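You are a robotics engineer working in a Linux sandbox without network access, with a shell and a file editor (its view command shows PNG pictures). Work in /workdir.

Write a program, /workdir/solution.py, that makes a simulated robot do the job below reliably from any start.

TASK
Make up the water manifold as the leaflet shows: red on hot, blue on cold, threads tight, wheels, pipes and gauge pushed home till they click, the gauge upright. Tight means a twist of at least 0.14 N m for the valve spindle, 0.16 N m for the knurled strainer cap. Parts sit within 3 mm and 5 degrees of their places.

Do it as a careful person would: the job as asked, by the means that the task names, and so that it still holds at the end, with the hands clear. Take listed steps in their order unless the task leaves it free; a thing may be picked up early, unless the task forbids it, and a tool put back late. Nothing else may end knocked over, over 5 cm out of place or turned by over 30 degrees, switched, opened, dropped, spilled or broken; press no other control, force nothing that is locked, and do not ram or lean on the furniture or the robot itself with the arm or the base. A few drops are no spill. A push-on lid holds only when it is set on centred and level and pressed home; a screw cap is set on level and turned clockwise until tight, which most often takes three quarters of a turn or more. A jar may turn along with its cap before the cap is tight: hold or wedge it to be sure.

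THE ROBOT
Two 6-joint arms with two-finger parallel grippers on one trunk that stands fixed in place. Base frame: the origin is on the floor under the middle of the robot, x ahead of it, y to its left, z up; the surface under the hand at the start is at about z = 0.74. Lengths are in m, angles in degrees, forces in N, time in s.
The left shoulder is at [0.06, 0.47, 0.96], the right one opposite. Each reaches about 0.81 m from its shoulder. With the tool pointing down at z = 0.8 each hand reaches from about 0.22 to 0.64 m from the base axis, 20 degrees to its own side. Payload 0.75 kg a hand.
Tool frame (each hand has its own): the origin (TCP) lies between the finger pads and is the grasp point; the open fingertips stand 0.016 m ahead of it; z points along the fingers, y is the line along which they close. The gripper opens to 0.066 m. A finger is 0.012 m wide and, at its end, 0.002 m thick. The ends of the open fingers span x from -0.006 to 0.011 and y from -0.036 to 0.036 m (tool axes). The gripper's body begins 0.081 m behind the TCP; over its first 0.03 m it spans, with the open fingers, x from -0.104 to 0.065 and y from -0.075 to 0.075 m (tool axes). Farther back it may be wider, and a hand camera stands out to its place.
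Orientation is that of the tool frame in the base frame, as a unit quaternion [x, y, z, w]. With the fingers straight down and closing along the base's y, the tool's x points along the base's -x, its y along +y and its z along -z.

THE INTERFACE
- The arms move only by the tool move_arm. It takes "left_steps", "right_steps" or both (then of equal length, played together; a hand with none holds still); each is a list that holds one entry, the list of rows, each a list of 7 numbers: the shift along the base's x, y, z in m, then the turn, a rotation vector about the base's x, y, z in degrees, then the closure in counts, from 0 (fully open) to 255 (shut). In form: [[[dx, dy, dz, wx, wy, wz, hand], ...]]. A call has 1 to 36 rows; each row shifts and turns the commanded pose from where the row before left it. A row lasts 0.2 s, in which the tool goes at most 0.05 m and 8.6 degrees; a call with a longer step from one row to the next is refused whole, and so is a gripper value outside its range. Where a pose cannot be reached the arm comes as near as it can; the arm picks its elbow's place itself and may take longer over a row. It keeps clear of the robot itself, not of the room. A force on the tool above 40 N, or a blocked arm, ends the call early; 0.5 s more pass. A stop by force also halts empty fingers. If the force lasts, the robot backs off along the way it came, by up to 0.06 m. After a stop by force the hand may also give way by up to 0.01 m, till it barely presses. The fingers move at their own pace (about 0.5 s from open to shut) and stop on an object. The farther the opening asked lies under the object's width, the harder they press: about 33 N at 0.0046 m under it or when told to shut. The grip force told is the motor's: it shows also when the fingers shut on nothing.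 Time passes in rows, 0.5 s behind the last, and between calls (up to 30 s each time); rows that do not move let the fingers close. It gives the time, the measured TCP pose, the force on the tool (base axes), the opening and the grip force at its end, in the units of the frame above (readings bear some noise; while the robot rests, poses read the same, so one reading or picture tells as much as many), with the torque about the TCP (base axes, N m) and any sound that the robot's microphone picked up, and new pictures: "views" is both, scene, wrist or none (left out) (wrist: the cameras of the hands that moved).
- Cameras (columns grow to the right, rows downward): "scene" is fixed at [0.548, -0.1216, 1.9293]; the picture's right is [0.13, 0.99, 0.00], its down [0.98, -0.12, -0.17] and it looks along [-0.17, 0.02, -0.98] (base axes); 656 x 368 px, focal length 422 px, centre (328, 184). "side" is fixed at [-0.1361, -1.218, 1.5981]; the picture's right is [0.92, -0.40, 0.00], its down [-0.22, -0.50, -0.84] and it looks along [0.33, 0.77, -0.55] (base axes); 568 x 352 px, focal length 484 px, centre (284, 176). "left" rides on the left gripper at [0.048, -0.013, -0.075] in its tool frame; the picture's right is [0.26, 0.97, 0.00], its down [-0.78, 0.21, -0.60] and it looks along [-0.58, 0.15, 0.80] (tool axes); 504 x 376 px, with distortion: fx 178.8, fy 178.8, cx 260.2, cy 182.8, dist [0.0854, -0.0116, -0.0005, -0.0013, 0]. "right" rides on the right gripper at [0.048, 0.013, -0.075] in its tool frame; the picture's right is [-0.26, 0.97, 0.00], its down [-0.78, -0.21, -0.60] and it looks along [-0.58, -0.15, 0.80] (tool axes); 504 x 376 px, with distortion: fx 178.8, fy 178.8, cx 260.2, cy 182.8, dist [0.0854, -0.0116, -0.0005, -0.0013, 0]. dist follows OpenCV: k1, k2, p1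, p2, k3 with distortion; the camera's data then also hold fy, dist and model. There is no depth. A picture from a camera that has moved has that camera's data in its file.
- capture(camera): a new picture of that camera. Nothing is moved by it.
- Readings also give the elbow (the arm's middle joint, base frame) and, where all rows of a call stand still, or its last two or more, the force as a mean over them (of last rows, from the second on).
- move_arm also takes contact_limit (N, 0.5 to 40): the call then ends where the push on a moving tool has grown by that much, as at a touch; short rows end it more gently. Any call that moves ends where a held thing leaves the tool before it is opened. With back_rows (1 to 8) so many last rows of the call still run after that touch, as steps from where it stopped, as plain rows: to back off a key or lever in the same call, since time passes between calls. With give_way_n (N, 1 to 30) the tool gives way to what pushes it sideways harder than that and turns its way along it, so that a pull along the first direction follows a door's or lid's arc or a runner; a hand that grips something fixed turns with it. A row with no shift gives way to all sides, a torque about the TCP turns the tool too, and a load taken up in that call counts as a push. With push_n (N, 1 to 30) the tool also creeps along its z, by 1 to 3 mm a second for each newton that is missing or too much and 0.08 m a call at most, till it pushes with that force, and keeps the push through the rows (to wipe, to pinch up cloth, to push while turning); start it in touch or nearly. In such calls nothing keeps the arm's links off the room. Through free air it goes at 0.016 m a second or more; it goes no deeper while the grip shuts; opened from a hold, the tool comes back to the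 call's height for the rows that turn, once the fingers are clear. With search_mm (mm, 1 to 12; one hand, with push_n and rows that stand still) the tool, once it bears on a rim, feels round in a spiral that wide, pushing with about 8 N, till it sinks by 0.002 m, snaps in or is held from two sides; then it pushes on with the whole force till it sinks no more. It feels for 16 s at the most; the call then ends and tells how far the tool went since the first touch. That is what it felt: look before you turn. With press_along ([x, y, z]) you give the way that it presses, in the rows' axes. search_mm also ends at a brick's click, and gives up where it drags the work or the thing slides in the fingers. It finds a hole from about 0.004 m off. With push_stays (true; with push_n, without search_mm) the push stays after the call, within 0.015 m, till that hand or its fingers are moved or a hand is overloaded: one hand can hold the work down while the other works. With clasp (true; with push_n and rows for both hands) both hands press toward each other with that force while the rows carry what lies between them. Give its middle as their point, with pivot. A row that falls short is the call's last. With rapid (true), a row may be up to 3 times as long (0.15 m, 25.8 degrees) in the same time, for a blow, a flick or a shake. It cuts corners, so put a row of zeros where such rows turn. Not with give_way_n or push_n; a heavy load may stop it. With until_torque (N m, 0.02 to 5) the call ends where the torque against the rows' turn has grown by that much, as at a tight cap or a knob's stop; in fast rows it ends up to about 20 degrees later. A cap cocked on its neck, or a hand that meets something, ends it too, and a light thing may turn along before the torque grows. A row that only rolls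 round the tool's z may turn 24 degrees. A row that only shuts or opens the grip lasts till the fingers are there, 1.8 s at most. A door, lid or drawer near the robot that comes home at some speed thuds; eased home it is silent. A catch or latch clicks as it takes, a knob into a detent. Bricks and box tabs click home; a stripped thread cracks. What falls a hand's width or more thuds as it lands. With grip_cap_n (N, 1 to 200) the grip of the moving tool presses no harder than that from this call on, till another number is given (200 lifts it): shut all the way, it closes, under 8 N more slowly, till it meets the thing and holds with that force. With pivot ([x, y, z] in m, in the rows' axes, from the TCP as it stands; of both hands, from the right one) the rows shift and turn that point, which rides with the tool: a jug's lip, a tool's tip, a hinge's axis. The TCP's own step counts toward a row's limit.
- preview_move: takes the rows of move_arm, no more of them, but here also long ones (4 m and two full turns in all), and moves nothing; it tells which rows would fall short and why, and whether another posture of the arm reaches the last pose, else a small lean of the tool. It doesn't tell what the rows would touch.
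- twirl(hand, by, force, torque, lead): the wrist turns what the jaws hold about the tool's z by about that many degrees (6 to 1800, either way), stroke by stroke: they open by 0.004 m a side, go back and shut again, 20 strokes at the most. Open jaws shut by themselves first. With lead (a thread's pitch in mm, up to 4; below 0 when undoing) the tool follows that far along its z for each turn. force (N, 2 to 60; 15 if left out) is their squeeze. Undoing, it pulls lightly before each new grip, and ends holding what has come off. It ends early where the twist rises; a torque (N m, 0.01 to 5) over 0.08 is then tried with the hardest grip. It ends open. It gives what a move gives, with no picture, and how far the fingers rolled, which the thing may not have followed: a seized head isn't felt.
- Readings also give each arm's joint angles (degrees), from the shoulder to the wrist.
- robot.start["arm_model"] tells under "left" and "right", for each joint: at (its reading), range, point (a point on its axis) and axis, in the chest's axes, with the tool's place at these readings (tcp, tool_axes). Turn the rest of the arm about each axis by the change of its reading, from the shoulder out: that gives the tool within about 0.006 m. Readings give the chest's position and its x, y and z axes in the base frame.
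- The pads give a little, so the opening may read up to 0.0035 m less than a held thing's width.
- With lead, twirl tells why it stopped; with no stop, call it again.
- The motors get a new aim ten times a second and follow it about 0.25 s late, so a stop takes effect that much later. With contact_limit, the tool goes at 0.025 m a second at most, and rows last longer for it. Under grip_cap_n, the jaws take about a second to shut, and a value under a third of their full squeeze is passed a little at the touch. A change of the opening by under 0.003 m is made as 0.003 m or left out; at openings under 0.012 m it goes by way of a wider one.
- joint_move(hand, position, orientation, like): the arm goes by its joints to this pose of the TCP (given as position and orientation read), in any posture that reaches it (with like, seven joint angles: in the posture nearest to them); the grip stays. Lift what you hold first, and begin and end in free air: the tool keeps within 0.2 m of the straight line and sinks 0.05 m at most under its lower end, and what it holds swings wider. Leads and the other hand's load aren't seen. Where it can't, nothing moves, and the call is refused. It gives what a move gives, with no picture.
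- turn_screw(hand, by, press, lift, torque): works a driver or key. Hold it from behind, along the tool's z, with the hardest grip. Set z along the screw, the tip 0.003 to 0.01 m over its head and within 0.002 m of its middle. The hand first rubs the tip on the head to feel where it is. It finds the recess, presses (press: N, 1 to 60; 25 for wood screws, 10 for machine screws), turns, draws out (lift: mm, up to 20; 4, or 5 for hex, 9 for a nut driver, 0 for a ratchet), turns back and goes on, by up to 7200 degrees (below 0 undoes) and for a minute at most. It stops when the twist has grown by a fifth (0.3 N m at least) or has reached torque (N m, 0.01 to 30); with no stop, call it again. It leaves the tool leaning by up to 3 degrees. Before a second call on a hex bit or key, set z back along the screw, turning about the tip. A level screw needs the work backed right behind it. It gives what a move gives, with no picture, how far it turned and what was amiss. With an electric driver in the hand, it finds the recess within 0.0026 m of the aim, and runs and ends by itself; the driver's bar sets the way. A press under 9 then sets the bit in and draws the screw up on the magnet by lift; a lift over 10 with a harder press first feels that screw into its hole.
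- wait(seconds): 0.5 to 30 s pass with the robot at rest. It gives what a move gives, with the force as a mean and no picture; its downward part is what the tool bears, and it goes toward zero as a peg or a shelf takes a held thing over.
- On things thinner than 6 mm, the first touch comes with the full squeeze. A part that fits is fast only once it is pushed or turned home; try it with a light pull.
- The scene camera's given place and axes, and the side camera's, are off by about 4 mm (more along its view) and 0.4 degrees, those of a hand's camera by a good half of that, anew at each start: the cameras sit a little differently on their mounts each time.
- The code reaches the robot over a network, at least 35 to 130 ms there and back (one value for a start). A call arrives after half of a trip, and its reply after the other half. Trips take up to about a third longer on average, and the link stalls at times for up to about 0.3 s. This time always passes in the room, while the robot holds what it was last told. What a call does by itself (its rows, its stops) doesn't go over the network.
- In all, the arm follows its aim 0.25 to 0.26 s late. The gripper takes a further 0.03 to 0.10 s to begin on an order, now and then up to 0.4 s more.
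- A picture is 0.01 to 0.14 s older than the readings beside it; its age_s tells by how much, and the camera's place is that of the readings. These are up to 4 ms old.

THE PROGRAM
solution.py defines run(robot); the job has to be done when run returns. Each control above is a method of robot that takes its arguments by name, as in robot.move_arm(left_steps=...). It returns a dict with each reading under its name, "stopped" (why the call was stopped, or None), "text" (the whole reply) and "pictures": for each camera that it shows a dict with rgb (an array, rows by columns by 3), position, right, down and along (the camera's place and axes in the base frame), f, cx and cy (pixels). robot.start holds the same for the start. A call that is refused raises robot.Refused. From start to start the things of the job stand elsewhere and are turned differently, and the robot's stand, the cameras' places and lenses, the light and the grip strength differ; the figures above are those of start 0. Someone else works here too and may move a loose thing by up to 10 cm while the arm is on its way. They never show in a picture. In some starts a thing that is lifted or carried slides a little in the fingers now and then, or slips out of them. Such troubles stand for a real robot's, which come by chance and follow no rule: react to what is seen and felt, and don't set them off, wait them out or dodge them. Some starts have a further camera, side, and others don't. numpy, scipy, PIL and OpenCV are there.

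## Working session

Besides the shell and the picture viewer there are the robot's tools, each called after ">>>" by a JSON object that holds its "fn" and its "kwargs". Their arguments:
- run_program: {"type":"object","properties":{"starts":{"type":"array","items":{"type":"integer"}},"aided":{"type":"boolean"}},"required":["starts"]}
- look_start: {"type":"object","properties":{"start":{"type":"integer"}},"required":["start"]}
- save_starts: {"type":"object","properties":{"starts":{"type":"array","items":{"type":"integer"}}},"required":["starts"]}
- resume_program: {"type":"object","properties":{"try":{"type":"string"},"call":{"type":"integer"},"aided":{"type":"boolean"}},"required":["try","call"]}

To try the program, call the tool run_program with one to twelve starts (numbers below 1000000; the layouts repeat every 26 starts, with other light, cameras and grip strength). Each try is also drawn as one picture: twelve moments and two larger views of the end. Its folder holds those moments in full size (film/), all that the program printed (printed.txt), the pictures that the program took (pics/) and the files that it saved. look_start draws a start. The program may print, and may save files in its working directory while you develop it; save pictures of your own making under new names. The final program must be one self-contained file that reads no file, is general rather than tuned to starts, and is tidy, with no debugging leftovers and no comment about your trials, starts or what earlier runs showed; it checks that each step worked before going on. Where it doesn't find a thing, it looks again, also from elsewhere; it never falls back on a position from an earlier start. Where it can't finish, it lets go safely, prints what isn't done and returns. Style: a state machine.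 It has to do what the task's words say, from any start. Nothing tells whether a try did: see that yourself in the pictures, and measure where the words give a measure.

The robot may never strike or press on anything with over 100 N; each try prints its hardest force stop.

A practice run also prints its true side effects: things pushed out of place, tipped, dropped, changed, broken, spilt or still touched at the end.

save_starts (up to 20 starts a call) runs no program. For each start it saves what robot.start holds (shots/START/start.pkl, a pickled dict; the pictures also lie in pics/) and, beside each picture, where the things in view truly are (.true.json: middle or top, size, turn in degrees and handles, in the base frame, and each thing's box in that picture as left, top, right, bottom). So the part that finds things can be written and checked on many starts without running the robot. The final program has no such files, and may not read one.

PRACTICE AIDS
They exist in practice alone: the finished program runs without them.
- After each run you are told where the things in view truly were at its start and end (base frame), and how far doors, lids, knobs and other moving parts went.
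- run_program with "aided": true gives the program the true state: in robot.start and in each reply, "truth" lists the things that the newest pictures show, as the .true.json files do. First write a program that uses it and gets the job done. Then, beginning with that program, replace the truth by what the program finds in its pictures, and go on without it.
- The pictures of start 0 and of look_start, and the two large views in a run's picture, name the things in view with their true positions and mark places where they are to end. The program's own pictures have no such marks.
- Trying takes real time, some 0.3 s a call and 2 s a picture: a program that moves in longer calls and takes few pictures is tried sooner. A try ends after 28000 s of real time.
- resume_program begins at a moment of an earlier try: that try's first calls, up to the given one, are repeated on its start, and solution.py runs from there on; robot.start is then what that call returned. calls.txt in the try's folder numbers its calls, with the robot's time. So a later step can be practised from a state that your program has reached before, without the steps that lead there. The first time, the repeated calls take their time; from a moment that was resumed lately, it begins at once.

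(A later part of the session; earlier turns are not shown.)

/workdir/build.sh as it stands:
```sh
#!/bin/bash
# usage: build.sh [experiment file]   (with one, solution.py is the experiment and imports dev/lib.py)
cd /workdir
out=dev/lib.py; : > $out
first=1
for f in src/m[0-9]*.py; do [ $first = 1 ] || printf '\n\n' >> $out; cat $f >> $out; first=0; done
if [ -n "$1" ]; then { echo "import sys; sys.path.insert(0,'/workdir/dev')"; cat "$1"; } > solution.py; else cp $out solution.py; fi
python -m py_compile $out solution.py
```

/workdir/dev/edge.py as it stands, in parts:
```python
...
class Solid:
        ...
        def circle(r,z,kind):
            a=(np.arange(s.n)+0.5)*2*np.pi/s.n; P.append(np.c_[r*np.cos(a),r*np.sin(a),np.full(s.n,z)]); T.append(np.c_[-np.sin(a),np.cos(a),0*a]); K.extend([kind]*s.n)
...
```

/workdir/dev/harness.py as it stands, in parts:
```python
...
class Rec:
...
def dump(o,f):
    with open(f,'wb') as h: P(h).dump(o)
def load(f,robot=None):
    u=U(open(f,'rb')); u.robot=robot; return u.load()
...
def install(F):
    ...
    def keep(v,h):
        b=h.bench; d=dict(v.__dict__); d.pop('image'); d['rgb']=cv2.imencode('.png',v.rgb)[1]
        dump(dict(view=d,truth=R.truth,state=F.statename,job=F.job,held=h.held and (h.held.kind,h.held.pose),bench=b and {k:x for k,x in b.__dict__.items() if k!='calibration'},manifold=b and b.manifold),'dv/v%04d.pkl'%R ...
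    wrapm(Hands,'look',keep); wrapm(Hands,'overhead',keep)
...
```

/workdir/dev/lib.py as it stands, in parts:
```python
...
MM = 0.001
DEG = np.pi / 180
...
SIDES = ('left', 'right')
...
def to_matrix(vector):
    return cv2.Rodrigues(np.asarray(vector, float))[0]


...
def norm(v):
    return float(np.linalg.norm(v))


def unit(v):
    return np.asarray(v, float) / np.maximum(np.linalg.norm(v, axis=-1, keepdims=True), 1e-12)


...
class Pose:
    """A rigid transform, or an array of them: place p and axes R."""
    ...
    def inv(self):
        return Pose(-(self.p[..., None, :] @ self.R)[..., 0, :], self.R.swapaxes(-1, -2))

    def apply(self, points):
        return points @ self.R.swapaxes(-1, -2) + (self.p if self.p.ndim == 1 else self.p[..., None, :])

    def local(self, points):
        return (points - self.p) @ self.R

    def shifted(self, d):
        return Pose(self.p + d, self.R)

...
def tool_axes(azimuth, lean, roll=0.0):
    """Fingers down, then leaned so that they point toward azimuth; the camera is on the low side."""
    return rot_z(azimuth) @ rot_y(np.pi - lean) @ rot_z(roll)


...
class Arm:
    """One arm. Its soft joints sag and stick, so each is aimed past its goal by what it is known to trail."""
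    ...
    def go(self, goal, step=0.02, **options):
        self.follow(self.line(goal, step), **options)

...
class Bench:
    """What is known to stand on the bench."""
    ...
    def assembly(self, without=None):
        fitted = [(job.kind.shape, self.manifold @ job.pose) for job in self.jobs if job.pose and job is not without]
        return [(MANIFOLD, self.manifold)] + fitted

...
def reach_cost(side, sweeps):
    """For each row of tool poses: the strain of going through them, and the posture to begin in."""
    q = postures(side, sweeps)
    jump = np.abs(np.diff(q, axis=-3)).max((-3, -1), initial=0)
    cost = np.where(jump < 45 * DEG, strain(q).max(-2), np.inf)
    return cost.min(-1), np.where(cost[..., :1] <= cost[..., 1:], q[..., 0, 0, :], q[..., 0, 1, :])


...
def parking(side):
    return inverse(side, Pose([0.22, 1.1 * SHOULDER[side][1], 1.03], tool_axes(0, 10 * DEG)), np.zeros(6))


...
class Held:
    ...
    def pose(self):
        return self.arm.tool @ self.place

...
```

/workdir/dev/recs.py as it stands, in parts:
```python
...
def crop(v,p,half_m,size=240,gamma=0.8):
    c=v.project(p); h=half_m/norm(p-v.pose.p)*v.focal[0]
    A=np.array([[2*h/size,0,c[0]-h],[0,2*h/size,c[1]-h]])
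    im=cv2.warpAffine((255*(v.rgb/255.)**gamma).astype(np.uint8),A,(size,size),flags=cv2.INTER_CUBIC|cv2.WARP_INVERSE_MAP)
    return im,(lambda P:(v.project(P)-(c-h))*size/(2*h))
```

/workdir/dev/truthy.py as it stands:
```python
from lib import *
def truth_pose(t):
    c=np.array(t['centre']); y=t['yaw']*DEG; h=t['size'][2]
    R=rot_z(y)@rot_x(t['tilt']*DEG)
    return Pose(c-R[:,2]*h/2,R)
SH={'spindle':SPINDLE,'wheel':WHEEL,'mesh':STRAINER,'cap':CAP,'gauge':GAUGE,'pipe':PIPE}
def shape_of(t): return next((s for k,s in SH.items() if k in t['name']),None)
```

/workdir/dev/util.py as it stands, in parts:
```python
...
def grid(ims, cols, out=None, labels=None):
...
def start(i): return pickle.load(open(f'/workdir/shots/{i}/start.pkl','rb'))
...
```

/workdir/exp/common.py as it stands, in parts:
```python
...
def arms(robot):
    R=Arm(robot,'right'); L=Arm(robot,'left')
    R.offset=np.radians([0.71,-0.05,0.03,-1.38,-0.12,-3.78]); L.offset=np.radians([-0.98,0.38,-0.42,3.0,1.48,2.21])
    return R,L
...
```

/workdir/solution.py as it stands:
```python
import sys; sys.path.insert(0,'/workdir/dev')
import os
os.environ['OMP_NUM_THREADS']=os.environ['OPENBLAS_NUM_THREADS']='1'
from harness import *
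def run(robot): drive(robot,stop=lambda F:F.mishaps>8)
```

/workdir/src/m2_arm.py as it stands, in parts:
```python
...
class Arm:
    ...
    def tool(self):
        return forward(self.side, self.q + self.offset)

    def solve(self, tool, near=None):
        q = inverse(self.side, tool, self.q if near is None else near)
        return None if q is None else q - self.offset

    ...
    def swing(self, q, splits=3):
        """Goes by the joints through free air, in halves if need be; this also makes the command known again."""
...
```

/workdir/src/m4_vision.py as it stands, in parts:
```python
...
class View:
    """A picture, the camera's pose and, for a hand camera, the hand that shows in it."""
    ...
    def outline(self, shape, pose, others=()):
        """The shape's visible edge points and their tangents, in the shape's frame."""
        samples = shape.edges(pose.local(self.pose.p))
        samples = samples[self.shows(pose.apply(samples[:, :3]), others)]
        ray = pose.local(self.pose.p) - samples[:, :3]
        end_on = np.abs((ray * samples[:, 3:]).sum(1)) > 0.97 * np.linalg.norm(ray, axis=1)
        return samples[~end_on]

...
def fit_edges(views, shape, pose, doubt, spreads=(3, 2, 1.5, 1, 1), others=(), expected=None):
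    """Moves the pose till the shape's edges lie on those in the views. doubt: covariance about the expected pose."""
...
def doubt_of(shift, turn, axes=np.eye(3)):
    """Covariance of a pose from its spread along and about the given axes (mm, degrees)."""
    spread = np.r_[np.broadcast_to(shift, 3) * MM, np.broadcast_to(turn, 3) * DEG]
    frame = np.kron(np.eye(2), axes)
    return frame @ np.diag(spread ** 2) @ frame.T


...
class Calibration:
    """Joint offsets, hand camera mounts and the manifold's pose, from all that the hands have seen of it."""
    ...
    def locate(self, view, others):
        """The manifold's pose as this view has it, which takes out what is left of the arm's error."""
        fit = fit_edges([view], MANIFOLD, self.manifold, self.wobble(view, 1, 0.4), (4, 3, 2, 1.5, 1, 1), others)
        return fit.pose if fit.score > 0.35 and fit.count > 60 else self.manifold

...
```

```bash
cd /workdir; cat > dev/replay.py <<'E'
from harness import *
from recs import crop,grid
import glob,re
def V(run,n):
    d=load(f'/workdir/runs/{run}/dv/v{n:04d}.pkl'); v=View.__new__(View); v.__dict__.update(d['view']); v.rgb=cv2.imdecode(v.rgb,1); v.image=v.rgb.astype(np.float32)
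    v.truth,v.state,v.job,v.held,v.n,v.run=d['truth'],d['state'],d['job'],d['held'],n,run
    if d['bench']:
        B=Bench.__new__(Bench); B.__dict__.update(d['bench']); B.calibration=Calibration({},d['manifold']); v.bench=B
    return v
def numbers(run): return sorted(int(f[-8:-4]) for f in glob.glob(f'/workdir/runs/{run}/dv/v*.pkl'))
def S(run,n,name=None):
    f=sorted(glob.glob(f'/workdir/runs/{run}/dv/s{n:04d}_{name or "*"}.pkl'))[-1]; return load(f)[0]
def draw(v,items,p=None,half=.045,size=400,text=''):
    im,pr=crop(v,items[0][1].apply(items[0][0].middle) if p is None else p,half,size)
    for (sh,po),col in zip(items,[(0,255,0),(255,0,255),(0,255,255),(255,255,0)]*9):
        for u in pr(po.apply(v.outline(sh,po,[it for it in items if it[1] is not po])[:,:3])): cv2.circle(im,tuple(np.round(u*8).astype(int).tolist()),7,col,-1,cv2.LINE_AA,3)
    cv2.putText(im,text or '%s %d'%(v.run[-7:],v.n),(2,14),0,.45,(255,255,0)); return im
def insertions(run):
    """lists of views from the grasp to the first view inside the seat"""
    cur=[]
    for n in numbers(run):
        v=V(run,n)
        if v.held and v.state in('pick','insert'):
            if v.state=='pick': cur=[]
            cur.append(v)
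        else:
            if len(cur)>3 and cur[-1].state=='insert': yield cur
            cur=[]
E
cat > dev/tbias.py <<'E'
from replay import *
for run in sys.argv[1:]:
  for vs in insertions(run):
    kind,P=vs[0].held; place0=vs[0].tool.inv()@P; v=vs[-1]; B=v.bench; job=v.job
    los=unit(place0.apply(kind.shape.middle)-v.tool.local(v.pose.p))
    f=fit_edges([v],kind.shape,v.tool@v.tool.inv()@v.held[1],doubt_of([2,2,2],[3,4,3],v.tool.R),(3,2,1.5,1,1,1),B.assembly())
    seat=B.calibration.locate(v,B.assembly(job)[1:]+[(kind.shape,f.pose)])@job.seat
    L=v.tool.R@los; mid=kind.shape.middle; d=(f.pose.apply(mid)-(v.tool@place0).apply(mid))@L
    eye=v.pose.p; m=f.pose.apply(mid); fixed=f.pose.shifted(-unit(m-eye)*d)
    print(run[-3:],v.n,kind.name[-8:].ljust(8),'free',seat.local(f.pose.p)*1000,'anchored',seat.local(fixed.p)*1000,'d %.1f'%(d*1000),'los',seat.R.T@L,'pick-only',seat.local((v.tool@place0).p)*1000)
E
cd dev; export OMP_NUM_THREADS=1 OPENBLAS_NUM_THREADS=1; python tbias.py 026_start1 026_start3; sed -n '/^\[491/,/^\[524/p' ../runs/026_start1/log.txt | cut -c1-200
```

```text
rt1 93 spindle  free [-0.13 -0.33 -6.69] anchored [-1.42 -0.46 -6.44] d 1.3 los [ 0.97  0.09 -0.21] pick-only [-1.51 -1.25 -7.59]
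rt1 229 spindle  free [ 0.65 -0.27 -6.44] anchored [-1.99  0.2  -6.72] d 2.7 los [ 0.98 -0.18  0.09] pick-only [-0.83 -0.07 -8.06]
rt1 382 spindle  free [ 0.5  -0.31 -6.64] anchored [-1.76 -0.64 -6.7 ] d 2.3 los [0.99 0.16 0.04] pick-only [-1.56  0.4  -5.44]
rt1 550 spindle  free [ 0.05  0.68 -6.79] anchored [-0.11  1.87 -6.73] d 1.2 los [ 0.13 -0.99 -0.04] pick-only [-0.75  1.01 -5.8 ]
rt1 646 ue wheel free [ -0.45   0.59 -10.8 ] anchored [ -0.25   0.35 -10.96] d -0.4 los [ 0.54 -0.71 -0.46] pick-only [ -2.13  -0.57 -11.31]
rt1 685 ue wheel free [ -0.64   1.41 -10.32] anchored [ -0.43   1.15 -10.47] d -0.4 los [ 0.56 -0.71 -0.42] pick-only [ -1.55   1.39 -11.51]
rt1 722 ed wheel free [ -0.17   0.27 -11.51] anchored [ -0.14   0.25 -11.54] d -0.0 los [ 0.56 -0.4  -0.73] pick-only [ -0.9   -0.57 -11.48]
rt1 764 ed wheel free [  0.52   0.33 -11.56] anchored [  0.64   0.19 -11.73] d -0.3 los [ 0.46 -0.58 -0.67] pick-only [ -1.04   0.55 -12.99]
rt1 804 strainer free [ -0.04  -1.06 -35.87] anchored [ -0.09  -0.46 -36.71] d -1.0 los [-0.04  0.59 -0.81] pick-only [  0.52  -0.57 -36.58]
rt1 836 cap      free [ 0.56 -1.   -9.37] anchored [ 0.69 -1.38 -8.9 ] d 0.6 los [-0.21  0.62 -0.75] pick-only [ 0.68 -0.93 -8.43]
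rt1 935 gauge    free [ -0.41  -0.6  -11.33] anchored [ -0.37  -0.4  -11.54] d -0.3 los [ 0.14  0.66 -0.74] pick-only [  0.49  -0.7  -11.73]
rt1 973 lue pipe free [  0.52   0.43 -15.53] anchored [  4.03  -0.18 -11.54] d 5.3 los [-0.66  0.12 -0.74] pick-only [ -0.15   1.12 -10.39]
rt1 1012 lue pipe free [  1.01  -0.28 -15.6 ] anchored [  0.98  -0.28 -15.64] d -0.1 los [-0.64 -0.06 -0.77] pick-only [ -1.75   0.59 -14.04]
rt1 1050 red pipe free [  0.39   0.05 -16.  ] anchored [  1.79  -0.21 -14.51] d 2.1 los [-0.69  0.12 -0.71] pick-only [ -2.05  -0.28 -12.83]
rt1 1084 red pipe free [  0.09  -0.06 -17.63] anchored [  2.25  -0.4  -15.5 ] d 3.1 los [-0.71  0.12 -0.69] pick-only [ -1.23   1.17 -14.53]
rt3 133 spindle  free [ 0.28  0.29 -5.84] anchored [ 0.24  1.15 -8.25] d -2.6 los [-0.03  0.32 -0.95] pick-only [-1.47 -0.38 -8.59]
rt3 292 spindle  free [-0.81 -0.17 -6.68] anchored [-2.57  0.14 -6.4 ] d 1.8 los [ 0.97 -0.17 -0.16] pick-only [-1.93  0.59 -6.91]
rt3 450 spindle  free [ 0.58  0.09 -6.82] anchored [ 0.58  0.08 -6.82] d 0.0 los [ 0.91  0.41 -0.03] pick-only [ 1.46  0.66 -5.5 ]
rt3 655 spindle  free [ 0.   -0.07 -5.04] anchored [ 0.04 -0.25 -5.5 ] d -0.5 los [ 0.1  -0.35 -0.93] pick-only [ 1.46  1.2  -5.45]
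rt3 772 ue wheel free [-1.44  1.62 -9.9 ] anchored [ -0.15   0.9  -10.49] d -1.6 los [ 0.82 -0.43 -0.37] pick-only [  1.23   3.02 -10.89]
rt3 928 ue wheel free [-2.62 -0.65 -9.79] anchored [ -0.45   0.27 -10.56] d -2.5 los [ 0.87  0.37 -0.33] pick-only [  0.26   1.02 -11.83]
rt3 960 ed wheel free [ -0.37   1.13 -10.43] anchored [  0.24   0.41 -11.15] d -1.2 los [ 0.5  -0.62 -0.61] pick-only [ -1.29  -0.63 -11.07]
rt3 992 ed wheel free [ -0.64   1.12 -10.94] anchored [  0.16   0.2  -12.05] d -1.6 los [ 0.49 -0.57 -0.66] pick-only [  0.57  -0.71 -10.92]
rt3 1066 strainer free [  0.5   -0.69 -35.96] anchored [  0.79  -0.52 -36.43] d -0.6 los [ 0.5   0.31 -0.81] pick-only [ -0.11  -0.15 -36.59]
rt3 1101 cap      free [  0.14  -0.37 -10.11] anchored [  0.5    0.31 -10.93] d -1.1 los [ 0.32  0.61 -0.73] pick-only [  0.93   0.21 -10.97]
rt3 1199 gauge    free [  0.17  -0.19 -12.22] anchored [  0.59   0.24 -12.93] d -0.9 los [ 0.45  0.47 -0.76] pick-only [  1.23   1.14 -12.58]
rt3 1235 lue pipe free [ -0.72   0.53 -16.72] anchored [  1.95   0.79 -14.06] d 3.8 los [-0.71 -0.07 -0.7 ] pick-only [ -0.9    0.54 -13.45]
rt3 1304 lue pipe free [  2.64  -0.05 -16.74] anchored [ 7.25  0.09 -8.09] d 9.8 los [-0.52 -0.02 -0.85] pick-only [-8.64 -1.98 -3.13]
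rt3 1343 red pipe free [ -0.38   0.82 -16.74] anchored [  2.19   0.45 -14.16] d 3.7 los [-0.71  0.09 -0.7 ] pick-only [ -0.4   -0.28 -13.65]
rt3 1381 red pipe free [ -0.32   0.7  -16.8 ] anchored [  2.08   0.32 -13.99] d 3.7 los [-0.65  0.1  -0.75] pick-only [ -0.17  -0.01 -13.62]
[491 t748 real920 cpu33] choose spindle 1
  fetch spindle 1 left 3.7 q[-63  43  81  46  29 111] direct [-117. -196.   13.] w25 lean40
[491 t748 real920 cpu33] pick spindle 1
  parts 495 wh*0.91 sp*0.70
>> pick: the left hand does not get to its goal
[503 t762 real934 cpu34] recover spindle 1
[506 t765 real937 cpu34] survey spindle 1
  parts 508 wh0.92 wh0.81 wh0.80 wh0.79 ca0.76 pi0.75 pi0.74 pi0.74 pi0.73 ga0.72 st0.70 sp0.60 sp0.28? st0.26? pi0.26? ga0.26? ga0.19?
[508 t768 real943 cpu37] scout spindle 1
[508 t768 real943 cpu37] choose spindle 1
  fetch spindle 1 left 4.2 q[-63  45  76  35  34 122] direct [-119. -198.   13.] w25 lean35
[508 t768 real943 cpu37] pick spindle 1
  parts 511 wh*0.94 sp*0.69
>> pick: the left hand does not get to its goal
[519 t782 real956 cpu38] recover spindle 1
[522 t785 real958 cpu38] survey spindle 1
  parts 524 wh0.91 wh0.81 wh0.80 wh0.79 ca0.76 pi0.75 pi0.75 pi0.75 pi0.73 ga0.71 st0.70 sp0.59 ga0.27? pi0.26? st0.25? pi0.23? ga0.22? ga0.21? pi0.19?
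[524 t787 real964 cpu41] scout spindle 1
```

```bash
cd /workdir/dev; cat > tbias2.py <<'E'
from replay import *
for run in sys.argv[1:]:
  for vs in insertions(run):
    kind,P=vs[0].held; place0=vs[0].tool.inv()@P; mid=kind.shape.middle; out=[]
    for v in vs[:9]:
        f=fit_edges([v],kind.shape,v.held[1],doubt_of([2,2,2],[3,4,3],v.tool.R),(3,2,1.5,1,1,1),v.bench.assembly())
        out.append((f.pose.apply(mid)-(v.tool@place0).apply(mid))@unit(f.pose.apply(mid)-v.pose.p)*1000)
    print(run[-3:],v.n,kind.name[-8:].ljust(8),np.array(out).round(1))
E
export OMP_NUM_THREADS=1 OPENBLAS_NUM_THREADS=1; python tbias2.py 026_start1 026_start3; cat > t.py <<'E'
from replay import *
ims=[]
for run,n in (('026_start3',820),('026_start3',928),('026_start1',495),('026_start1',497),('026_start3',101),('026_start3',105),('026_start3',109),('026_start3',1005)):
    ns=numbers(run); v=V(run,min(ns,key=lambda k:abs(k-n)))
    if v.held: ims.append(draw(v,[(v.held[0].shape,v.held[1])],size=330))
    else:
        p=min(v.bench.loose,key=lambda p:norm(p.middle-v.tool.p)); ims.append(draw(v,[(p.kind.shape,p.pose)],half=.07,size=330))
grid(ims,4,'/workdir/v/a.png')
E
python t.py
```

```text
rt1 93 spindle  [0.  1.  0.4 0.5 1.3]
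rt1 229 spindle  [0.5 2.2 1.8 1.8 2.7]
rt1 382 spindle  [0.7 2.3 2.3 2.2 2.3]
rt1 550 spindle  [1.7 2.4 2.2 1.3 1.2]
rt1 646 ue wheel [-1.4 -0.1 -0.1 -0.2 -0.3]
rt1 685 ue wheel [ 0.3  0.4 -0.2 -0.2 -0.3]
rt1 722 ed wheel [ 0.3  0.6  0.4  0.3 -0. ]
rt1 764 ed wheel [ 0.1  0.8 -0.  -0.4 -0.2]
rt1 804 strainer [-0.3 -0.3 -0.6 -0.5 -1. ]
rt1 836 cap      [ 0.2  0.2 -0.4 -0.1  0.6]
rt1 935 gauge    [-0.3  0.  -0.4 -0.2 -0.3]
rt1 973 lue pipe [1.  1.4 5.9 5.5 5.4]
rt1 1012 lue pipe [-0.4 -0.1 -0.3 -0.2 -0. ]
rt1 1050 red pipe [ 0.3 -0.   1.1  2.1  2.1]
rt1 1084 red pipe [2.8 4.1 4.3 2.9 3.1]
rt3 133 spindle  [ 0.  -1.3 -1.7 -1.9 -2.5]
rt3 292 spindle  [-0.6  0.7  0.8  0.8  1.8]
rt3 450 spindle  [0.8 0.2 0.3 0.1 0. ]
rt3 655 spindle  [ 0.1 -0.4  0.3 -0.1 -0.5]
rt3 772 ue wheel [-1.3 -0.3 -0.7 -0.9 -1.2 -1.1 -0.9 -1.5]
rt3 845 ue wheel [-0.8 -0.8 -1.1 -1.1 -2.3 -1.5 -1.8 -1.5 -1.4]
rt3 960 ed wheel [ 0.  -0.2 -0.2 -0.4 -1.2]
rt3 992 ed wheel [-0.4 -0.9 -1.1 -0.9 -1.6]
rt3 1066 strainer [-0.1  0.  -0.2  0.1 -0.6]
rt3 1101 cap      [-0.4 -0.4 -1.1 -0.7 -1.1]
rt3 1199 gauge    [-0.2 -0.3 -0.9 -1.  -0.9]
rt3 1235 lue pipe [1.5 4.6 3.5 4.  3.8]
rt3 1285 lue pipe [ 0.1  5.9  6.   6.5  6.6  7.6  9.   9.8 10.1]
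rt3 1343 red pipe [2.2 5.1 4.5 4.2 3.7]
rt3 1381 red pipe [1.1 2.8 3.9 4.1 3.7]
```

View /workdir/v/a.png

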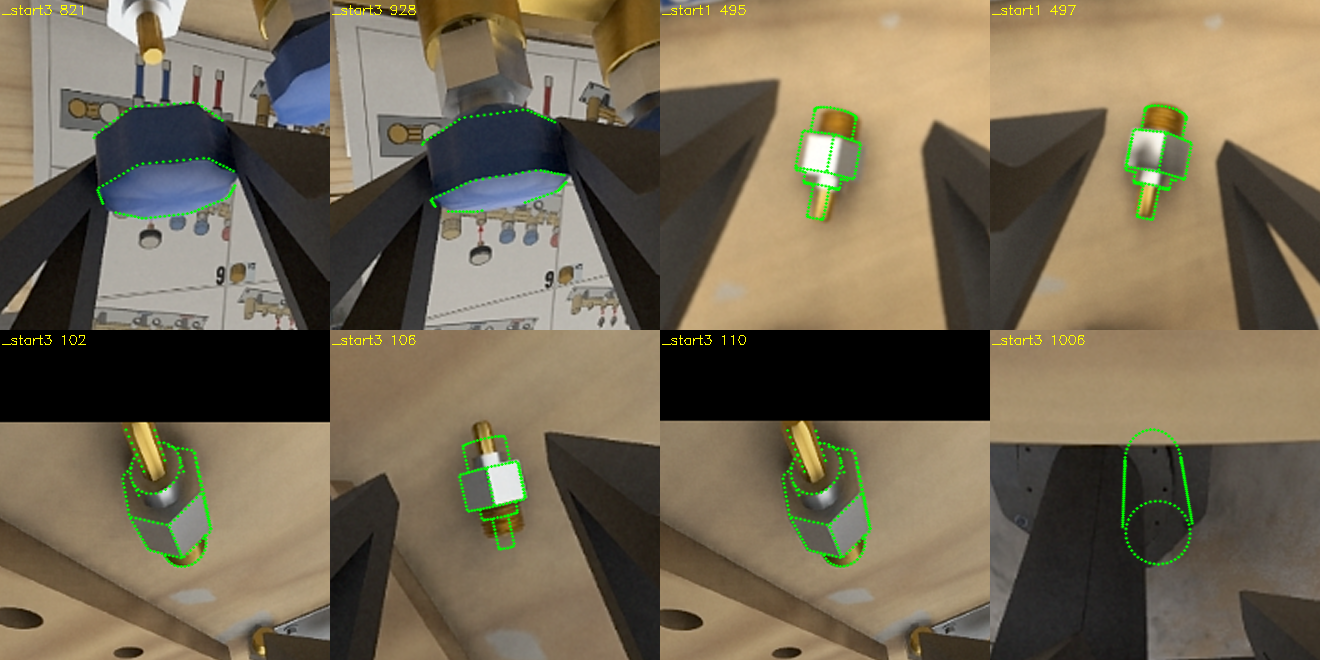

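```bash
cd /workdir; cat > exp/e12.py <<'E'
import os
os.environ['OMP_NUM_THREADS']=os.environ['OPENBLAS_NUM_THREADS']='1'
from harness import *
def run(robot):
    R=Rec(robot); arms={s:Arm(R,s) for s in SIDES}; D=[]; rng=np.random.default_rng(int(abs(robot.start['left_position'][0])*1e4))
    for a in arms.values(): a.swing(parking(a.side))
    for a in arms.values():
        sg=1 if a.side=='left' else -1
        for k in range(7):
            while True:
                P=Pose([rng.uniform(.3,.56),sg*rng.uniform(-.1,.35),rng.uniform(.93,.95)],tool_axes(rng.uniform(-90,90)*DEG,rng.uniform(0,40)*DEG,np.pi*(rng.random()<.3)))
                c,q=reach_cost(a.side,P[None,None])
                if c[0]<4: break
            q0=a.q.copy()
            try:
                a.swing(q[0]); D.append((a.side,'swing',q0,q[0],a.command.copy(),a.way.copy(),a.q.copy(),a.trail.copy()))
                z=0
                for dz,lat in ((-18,2),(-8,2),(-1,1.5),(0,1),(0,1),(-3,0),(-3,0),(10,1),(-5,1),(0,0),(0,0),(0,2),(0,0),(0,0)):
                    z+=dz
                    if lat: L=np.r_[rng.normal(0,lat*.8,2),0]*MM; T=to_matrix(rng.normal(0,.3,3)*DEG)
                    G=Pose(P.p+L+Z*z*MM,T@P.R); q0=a.q.copy(); tr=a.trail.copy(); a.go(G,step=.008,gain=.7)
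                    D.append((a.side,'go',q0,a.solve(G),a.command.copy(),a.way.copy(),a.q.copy(),tr))
            except Trouble as e: print(e)
        a.swing(parking(a.side))
    pickle.dump(D,open('servo.pkl','wb'))
E
./build.sh exp/e12.py
```

```text
(no output)
```

>>> {"fn": "run_program", "kwargs": {"starts": [1,3,4,6]}}

```text
start 1: the program ran to its end; ended at 217 s after 214 calls; force stops 0; side effects: none; picture: runs/027_start1/film.png
truly, at the start (base frame, m): mesh strainer middle [0.323, -0.399, 0.787], turned -103.0 degrees; valve spindle middle [0.357, -0.136, 0.752], turned 146.0 degrees; red handwheel middle [0.586, 0.413, 0.751], turned 175.0 degrees; red pipe tail middle [0.337, 0.287, 0.754], turned -90.0 degrees; valve spindle middle [0.42, 0.034, 0.752], turned 56.0 degrees; red handwheel middle [0.619, 0.211, 0.751], turned 167.0 degrees; red pipe tail middle [0.337, 0.381, 0.754], turned -90.0 degrees; valve spindle middle [0.284, -0.073, 0.752], turned 37.0 degrees; blue handwheel middle [0.617, 0.28, 0.751], turned 142.0 degrees; blue pipe tail middle [0.337, 0.237, 0.754], turned -90.0 degrees; valve spindle middle [0.532, -0.273, 0.752], turned 88.0 degrees; blue handwheel middle [0.321, 0.01, 0.751], turned -75.0 degrees; blue pipe tail middle [0.337, 0.335, 0.754], turned -90.0 degrees; knurled strainer cap middle [0.394, -0.427, 0.773], turned -85.0 degrees; pressure gauge middle [0.507, -0.42, 0.763], turned -122.0 degrees
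truly, at the end (base frame, m): mesh strainer middle [0.323, -0.399, 0.787], turned -103.0 degrees; valve spindle middle [0.357, -0.136, 0.752], turned 146.0 degrees; red handwheel middle [0.586, 0.413, 0.751], turned 175.0 degrees; red pipe tail middle [0.337, 0.287, 0.754], turned -90.0 degrees; valve spindle middle [0.42, 0.034, 0.752], turned 56.0 degrees; red handwheel middle [0.619, 0.211, 0.751], turned 167.0 degrees; red pipe tail middle [0.337, 0.381, 0.754], turned -90.0 degrees; valve spindle middle [0.284, -0.073, 0.752], turned 37.0 degrees; blue handwheel middle [0.617, 0.28, 0.751], turned 142.0 degrees; blue pipe tail middle [0.337, 0.237, 0.754], turned -90.0 degrees; valve spindle middle [0.532, -0.273, 0.752], turned 88.0 degrees; blue handwheel middle [0.321, 0.01, 0.751], turned -75.0 degrees; blue pipe tail middle [0.337, 0.335, 0.754], turned -90.0 degrees; knurled strainer cap middle [0.394, -0.427, 0.773], turned -85.0 degrees; pressure gauge middle [0.507, -0.42, 0.763], turned -122.0 degrees; folded orange t-shirt middle [0.445, 0.788, 0.769], turned -89.0 degrees

start 3: the program ran to its end; ended at 226 s after 214 calls; force stops 0; side effects: none; picture: runs/027_start3/film.png
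truly, at the start (base frame, m): mesh strainer middle [0.407, -0.393, 0.787], turned -101.0 degrees; valve spindle middle [0.372, -0.213, 0.752], turned -110.0 degrees; red handwheel middle [0.506, 0.39, 0.751], turned -129.0 degrees; red pipe tail middle [0.387, 0.287, 0.754], turned -90.0 degrees; valve spindle middle [0.441, -0.031, 0.752], turned 130.0 degrees; red handwheel middle [0.34, 0.127, 0.751], turned 102.0 degrees; red pipe tail middle [0.387, 0.381, 0.754], turned -90.0 degrees; valve spindle middle [0.682, -0.396, 0.752], turned 98.0 degrees; blue handwheel middle [0.456, 0.101, 0.751], turned -17.0 degrees; blue pipe tail middle [0.387, 0.237, 0.754], turned -90.0 degrees; valve spindle middle [0.536, -0.24, 0.752], turned 64.0 degrees; blue handwheel middle [0.573, 0.286, 0.751], turned 126.0 degrees; blue pipe tail middle [0.387, 0.335, 0.754], turned -90.0 degrees; knurled strainer cap middle [0.479, -0.415, 0.773], turned -64.0 degrees; pressure gauge middle [0.306, -0.316, 0.763], turned 166.0 degrees
truly, at the end (base frame, m): mesh strainer middle [0.407, -0.393, 0.787], turned -101.0 degrees; valve spindle middle [0.372, -0.213, 0.752], turned -110.0 degrees; red handwheel middle [0.506, 0.39, 0.751], turned -129.0 degrees; red pipe tail middle [0.387, 0.287, 0.754], turned -90.0 degrees; valve spindle middle [0.441, -0.031, 0.752], turned 130.0 degrees; red handwheel middle [0.34, 0.127, 0.751], turned 102.0 degrees; red pipe tail middle [0.387, 0.381, 0.754], turned -90.0 degrees; valve spindle middle [0.682, -0.396, 0.752], turned 98.0 degrees; blue handwheel middle [0.456, 0.101, 0.751], turned -17.0 degrees; blue pipe tail middle [0.387, 0.237, 0.754], turned -90.0 degrees; valve spindle middle [0.536, -0.24, 0.752], turned 64.0 degrees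; blue handwheel middle [0.573, 0.286, 0.751], turned 126.0 degrees; blue pipe tail middle [0.387, 0.335, 0.754], turned -90.0 degrees; knurled strainer cap middle [0.479, -0.415, 0.773], turned -64.0 degrees; pressure gauge middle [0.306, -0.316, 0.763], turned 166.0 degrees

start 4: the program ran to its end; ended at 220 s after 214 calls; force stops 0; side effects: none; picture: runs/027_start4/film.png
truly, at the start (base frame, m): mesh strainer middle [0.378, -0.375, 0.787], turned -63.0 degrees; valve spindle middle [0.498, 0.029, 0.752], turned 31.0 degrees; red handwheel middle [0.427, 0.096, 0.751], turned -12.0 degrees; red pipe tail middle [0.387, 0.287, 0.754], turned -90.0 degrees; valve spindle middle [0.382, -0.09, 0.752], turned 5.0 degrees; red handwheel middle [0.486, 0.262, 0.751], turned -155.0 degrees; red pipe tail middle [0.387, 0.381, 0.754], turned -90.0 degrees; valve spindle middle [0.596, -0.237, 0.752], turned 111.0 degrees; blue handwheel middle [0.351, 0.164, 0.751], turned -177.0 degrees; blue pipe tail middle [0.387, 0.237, 0.754], turned -90.0 degrees; valve spindle middle [0.33, -0.103, 0.752], turned -21.0 degrees; blue handwheel middle [0.583, 0.366, 0.751], turned 39.0 degrees; blue pipe tail middle [0.387, 0.335, 0.754], turned -90.0 degrees; knurled strainer cap middle [0.488, -0.366, 0.773], turned -74.0 degrees; pressure gauge middle [0.525, -0.464, 0.763], turned 78.0 degrees
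truly, at the end (base frame, m): mesh strainer middle [0.378, -0.375, 0.787], turned -63.0 degrees; valve spindle middle [0.498, 0.029, 0.752], turned 31.0 degrees; red handwheel middle [0.427, 0.096, 0.751], turned -12.0 degrees; red pipe tail middle [0.387, 0.287, 0.754], turned -90.0 degrees; valve spindle middle [0.382, -0.09, 0.752], turned 5.0 degrees; red handwheel middle [0.486, 0.262, 0.751], turned -155.0 degrees; red pipe tail middle [0.387, 0.381, 0.754], turned -90.0 degrees; valve spindle middle [0.596, -0.237, 0.752], turned 111.0 degrees; blue handwheel middle [0.351, 0.164, 0.751], turned -177.0 degrees; blue pipe tail middle [0.387, 0.237, 0.754], turned -90.0 degrees; valve spindle middle [0.33, -0.103, 0.752], turned -21.0 degrees; blue handwheel middle [0.583, 0.366, 0.751], turned 39.0 degrees; blue pipe tail middle [0.387, 0.335, 0.754], turned -90.0 degrees; knurled strainer cap middle [0.488, -0.366, 0.773], turned -74.0 degrees; pressure gauge middle [0.525, -0.464, 0.763], turned 78.0 degrees

start 6: the program ran to its end; ended at 222 s after 214 calls; force stops 0; side effects: none; picture: runs/027_start6/film.png
truly, at the start (base frame, m): mesh strainer middle [0.329, -0.456, 0.787], turned -92.0 degrees; valve spindle middle [0.551, -0.257, 0.755], turned 9.0 degrees; red handwheel middle [0.467, 0.227, 0.751], turned -127.0 degrees; red pipe tail middle [0.337, 0.237, 0.754], turned -90.0 degrees; valve spindle middle [0.364, -0.559, 0.752], turned -8.0 degrees; red handwheel middle [0.649, 0.321, 0.751], turned 138.0 degrees; red pipe tail middle [0.337, 0.331, 0.754], turned -90.0 degrees; valve spindle middle [0.423, -0.166, 0.752], turned 74.0 degrees; blue handwheel middle [0.273, 0.097, 0.751], turned 17.0 degrees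; blue pipe tail middle [0.337, 0.187, 0.754], turned -90.0 degrees; valve spindle middle [0.437, -0.082, 0.752], turned 87.0 degrees; blue handwheel middle [0.579, 0.336, 0.751], turned -109.0 degrees; blue pipe tail middle [0.337, 0.285, 0.754], turned -90.0 degrees; knurled strainer cap middle [0.39, -0.474, 0.773], turned -91.0 degrees; pressure gauge middle [0.33, -0.185, 0.763], turned 20.0 degrees
truly, at the end (base frame, m): mesh strainer middle [0.329, -0.456, 0.787], turned -92.0 degrees; valve spindle middle [0.551, -0.257, 0.755], turned 9.0 degrees; red handwheel middle [0.467, 0.227, 0.751], turned -127.0 degrees; red pipe tail middle [0.337, 0.237, 0.754], turned -90.0 degrees; valve spindle middle [0.364, -0.559, 0.752], turned -8.0 degrees; red handwheel middle [0.649, 0.321, 0.751], turned 138.0 degrees; red pipe tail middle [0.337, 0.331, 0.754], turned -90.0 degrees; valve spindle middle [0.423, -0.166, 0.752], turned 74.0 degrees; blue handwheel middle [0.273, 0.097, 0.751], turned 17.0 degrees; blue pipe tail middle [0.337, 0.187, 0.754], turned -90.0 degrees; valve spindle middle [0.437, -0.082, 0.752], turned 87.0 degrees; blue handwheel middle [0.579, 0.336, 0.751], turned -109.0 degrees; blue pipe tail middle [0.337, 0.285, 0.754], turned -90.0 degrees; knurled strainer cap middle [0.39, -0.474, 0.773], turned -91.0 degrees; pressure gauge middle [0.33, -0.185, 0.763], turned 20.0 degrees; folded orange t-shirt middle [0.445, 0.738, 0.769], turned -89.0 degrees
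```

```bash
cd /workdir && ls && wc -l src/*.py dev/*.py exp/*.py && cat build.sh && ls runs | tail -20
```

```text
__pycache__
build.sh
dev
exp
pics
runs
shots
solution.py
src
start0
v
    10 src/m0_head.py
   170 src/m1_kin.py
   161 src/m2_arm.py
   187 src/m3_shape.py
   305 src/m4_vision.py
   159 src/m5_parts.py
   209 src/m6_find.py
   323 src/m7_plan.py
   150 src/m8_hands.py
   353 src/m9_states.py
    95 dev/ba.py
    14 dev/ba2.py
     9 dev/ba3.py
    56 dev/dims.py
    32 dev/dims2.py
    18 dev/dv.py
    72 dev/edge.py
    22 dev/fr.py
    48 dev/fr2.py
    23 dev/fr3.py
    20 dev/fr4.py
    16 dev/fr5.py
    21 dev/fr6.py
    20 dev/grip.py
    94 dev/harness.py
    32 dev/kc.py
    36 dev/kin.py
   139 dev/lab.py
    26 dev/lg.py
  2045 dev/lib.py
    19 dev/mani.py
    31 dev/recs.py
    28 dev/replay.py
     8 dev/t.py
    17 dev/t1.py
     6 dev/t2.py
     6 dev/t3.py
     6 dev/t4.py
    15 dev/t5.py
     3 dev/t6.py
     6 dev/t7.py
    10 dev/tbias.py
     8 dev/tbias2.py
    24 dev/tdet.py
     9 dev/thand.py
     9 dev/thand2.py
    16 dev/thard.py
    17 dev/tpick.py
    25 dev/tplan.py
     7 dev/truthy.py
    11 dev/twrist.py
    14 dev/twrist2.py
    41 dev/util.py
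    15 exp/common.py
    36 exp/e1.py
    10 exp/e10.py
    17 exp/e11.py
    25 exp/e12.py
    25 exp/e2.py
    17 exp/e3.py
    10 exp/e4.py
    11 exp/e5.py
    11 exp/e6.py
    19 exp/e7.py
    14 exp/e8.py
    21 exp/e9.py
     4 exp/full.py
    42 exp/rec.py
  5478 total
#!/bin/bash
# usage: build.sh [experiment file]   (with one, solution.py is the experiment and imports dev/lib.py)
cd /workdir
out=dev/lib.py; : > $out
first=1
for f in src/m[0-9]*.py; do [ $first = 1 ] || printf '\n\n' >> $out; cat $f >> $out; first=0; done
if [ -n "$1" ]; then { echo "import sys; sys.path.insert(0,'/workdir/dev')"; cat "$1"; } > solution.py; else cp $out solution.py; fi
python -m py_compile $out solution.py
012_start6
013_start0
014_start0
015_start0
016_start0
017_start0
018_start0
019_start0
020_start0
021_start0
022_start0
023_start0
024_start0
025_start0
026_start1
026_start3
027_start1
027_start3
027_start4
027_start6
```

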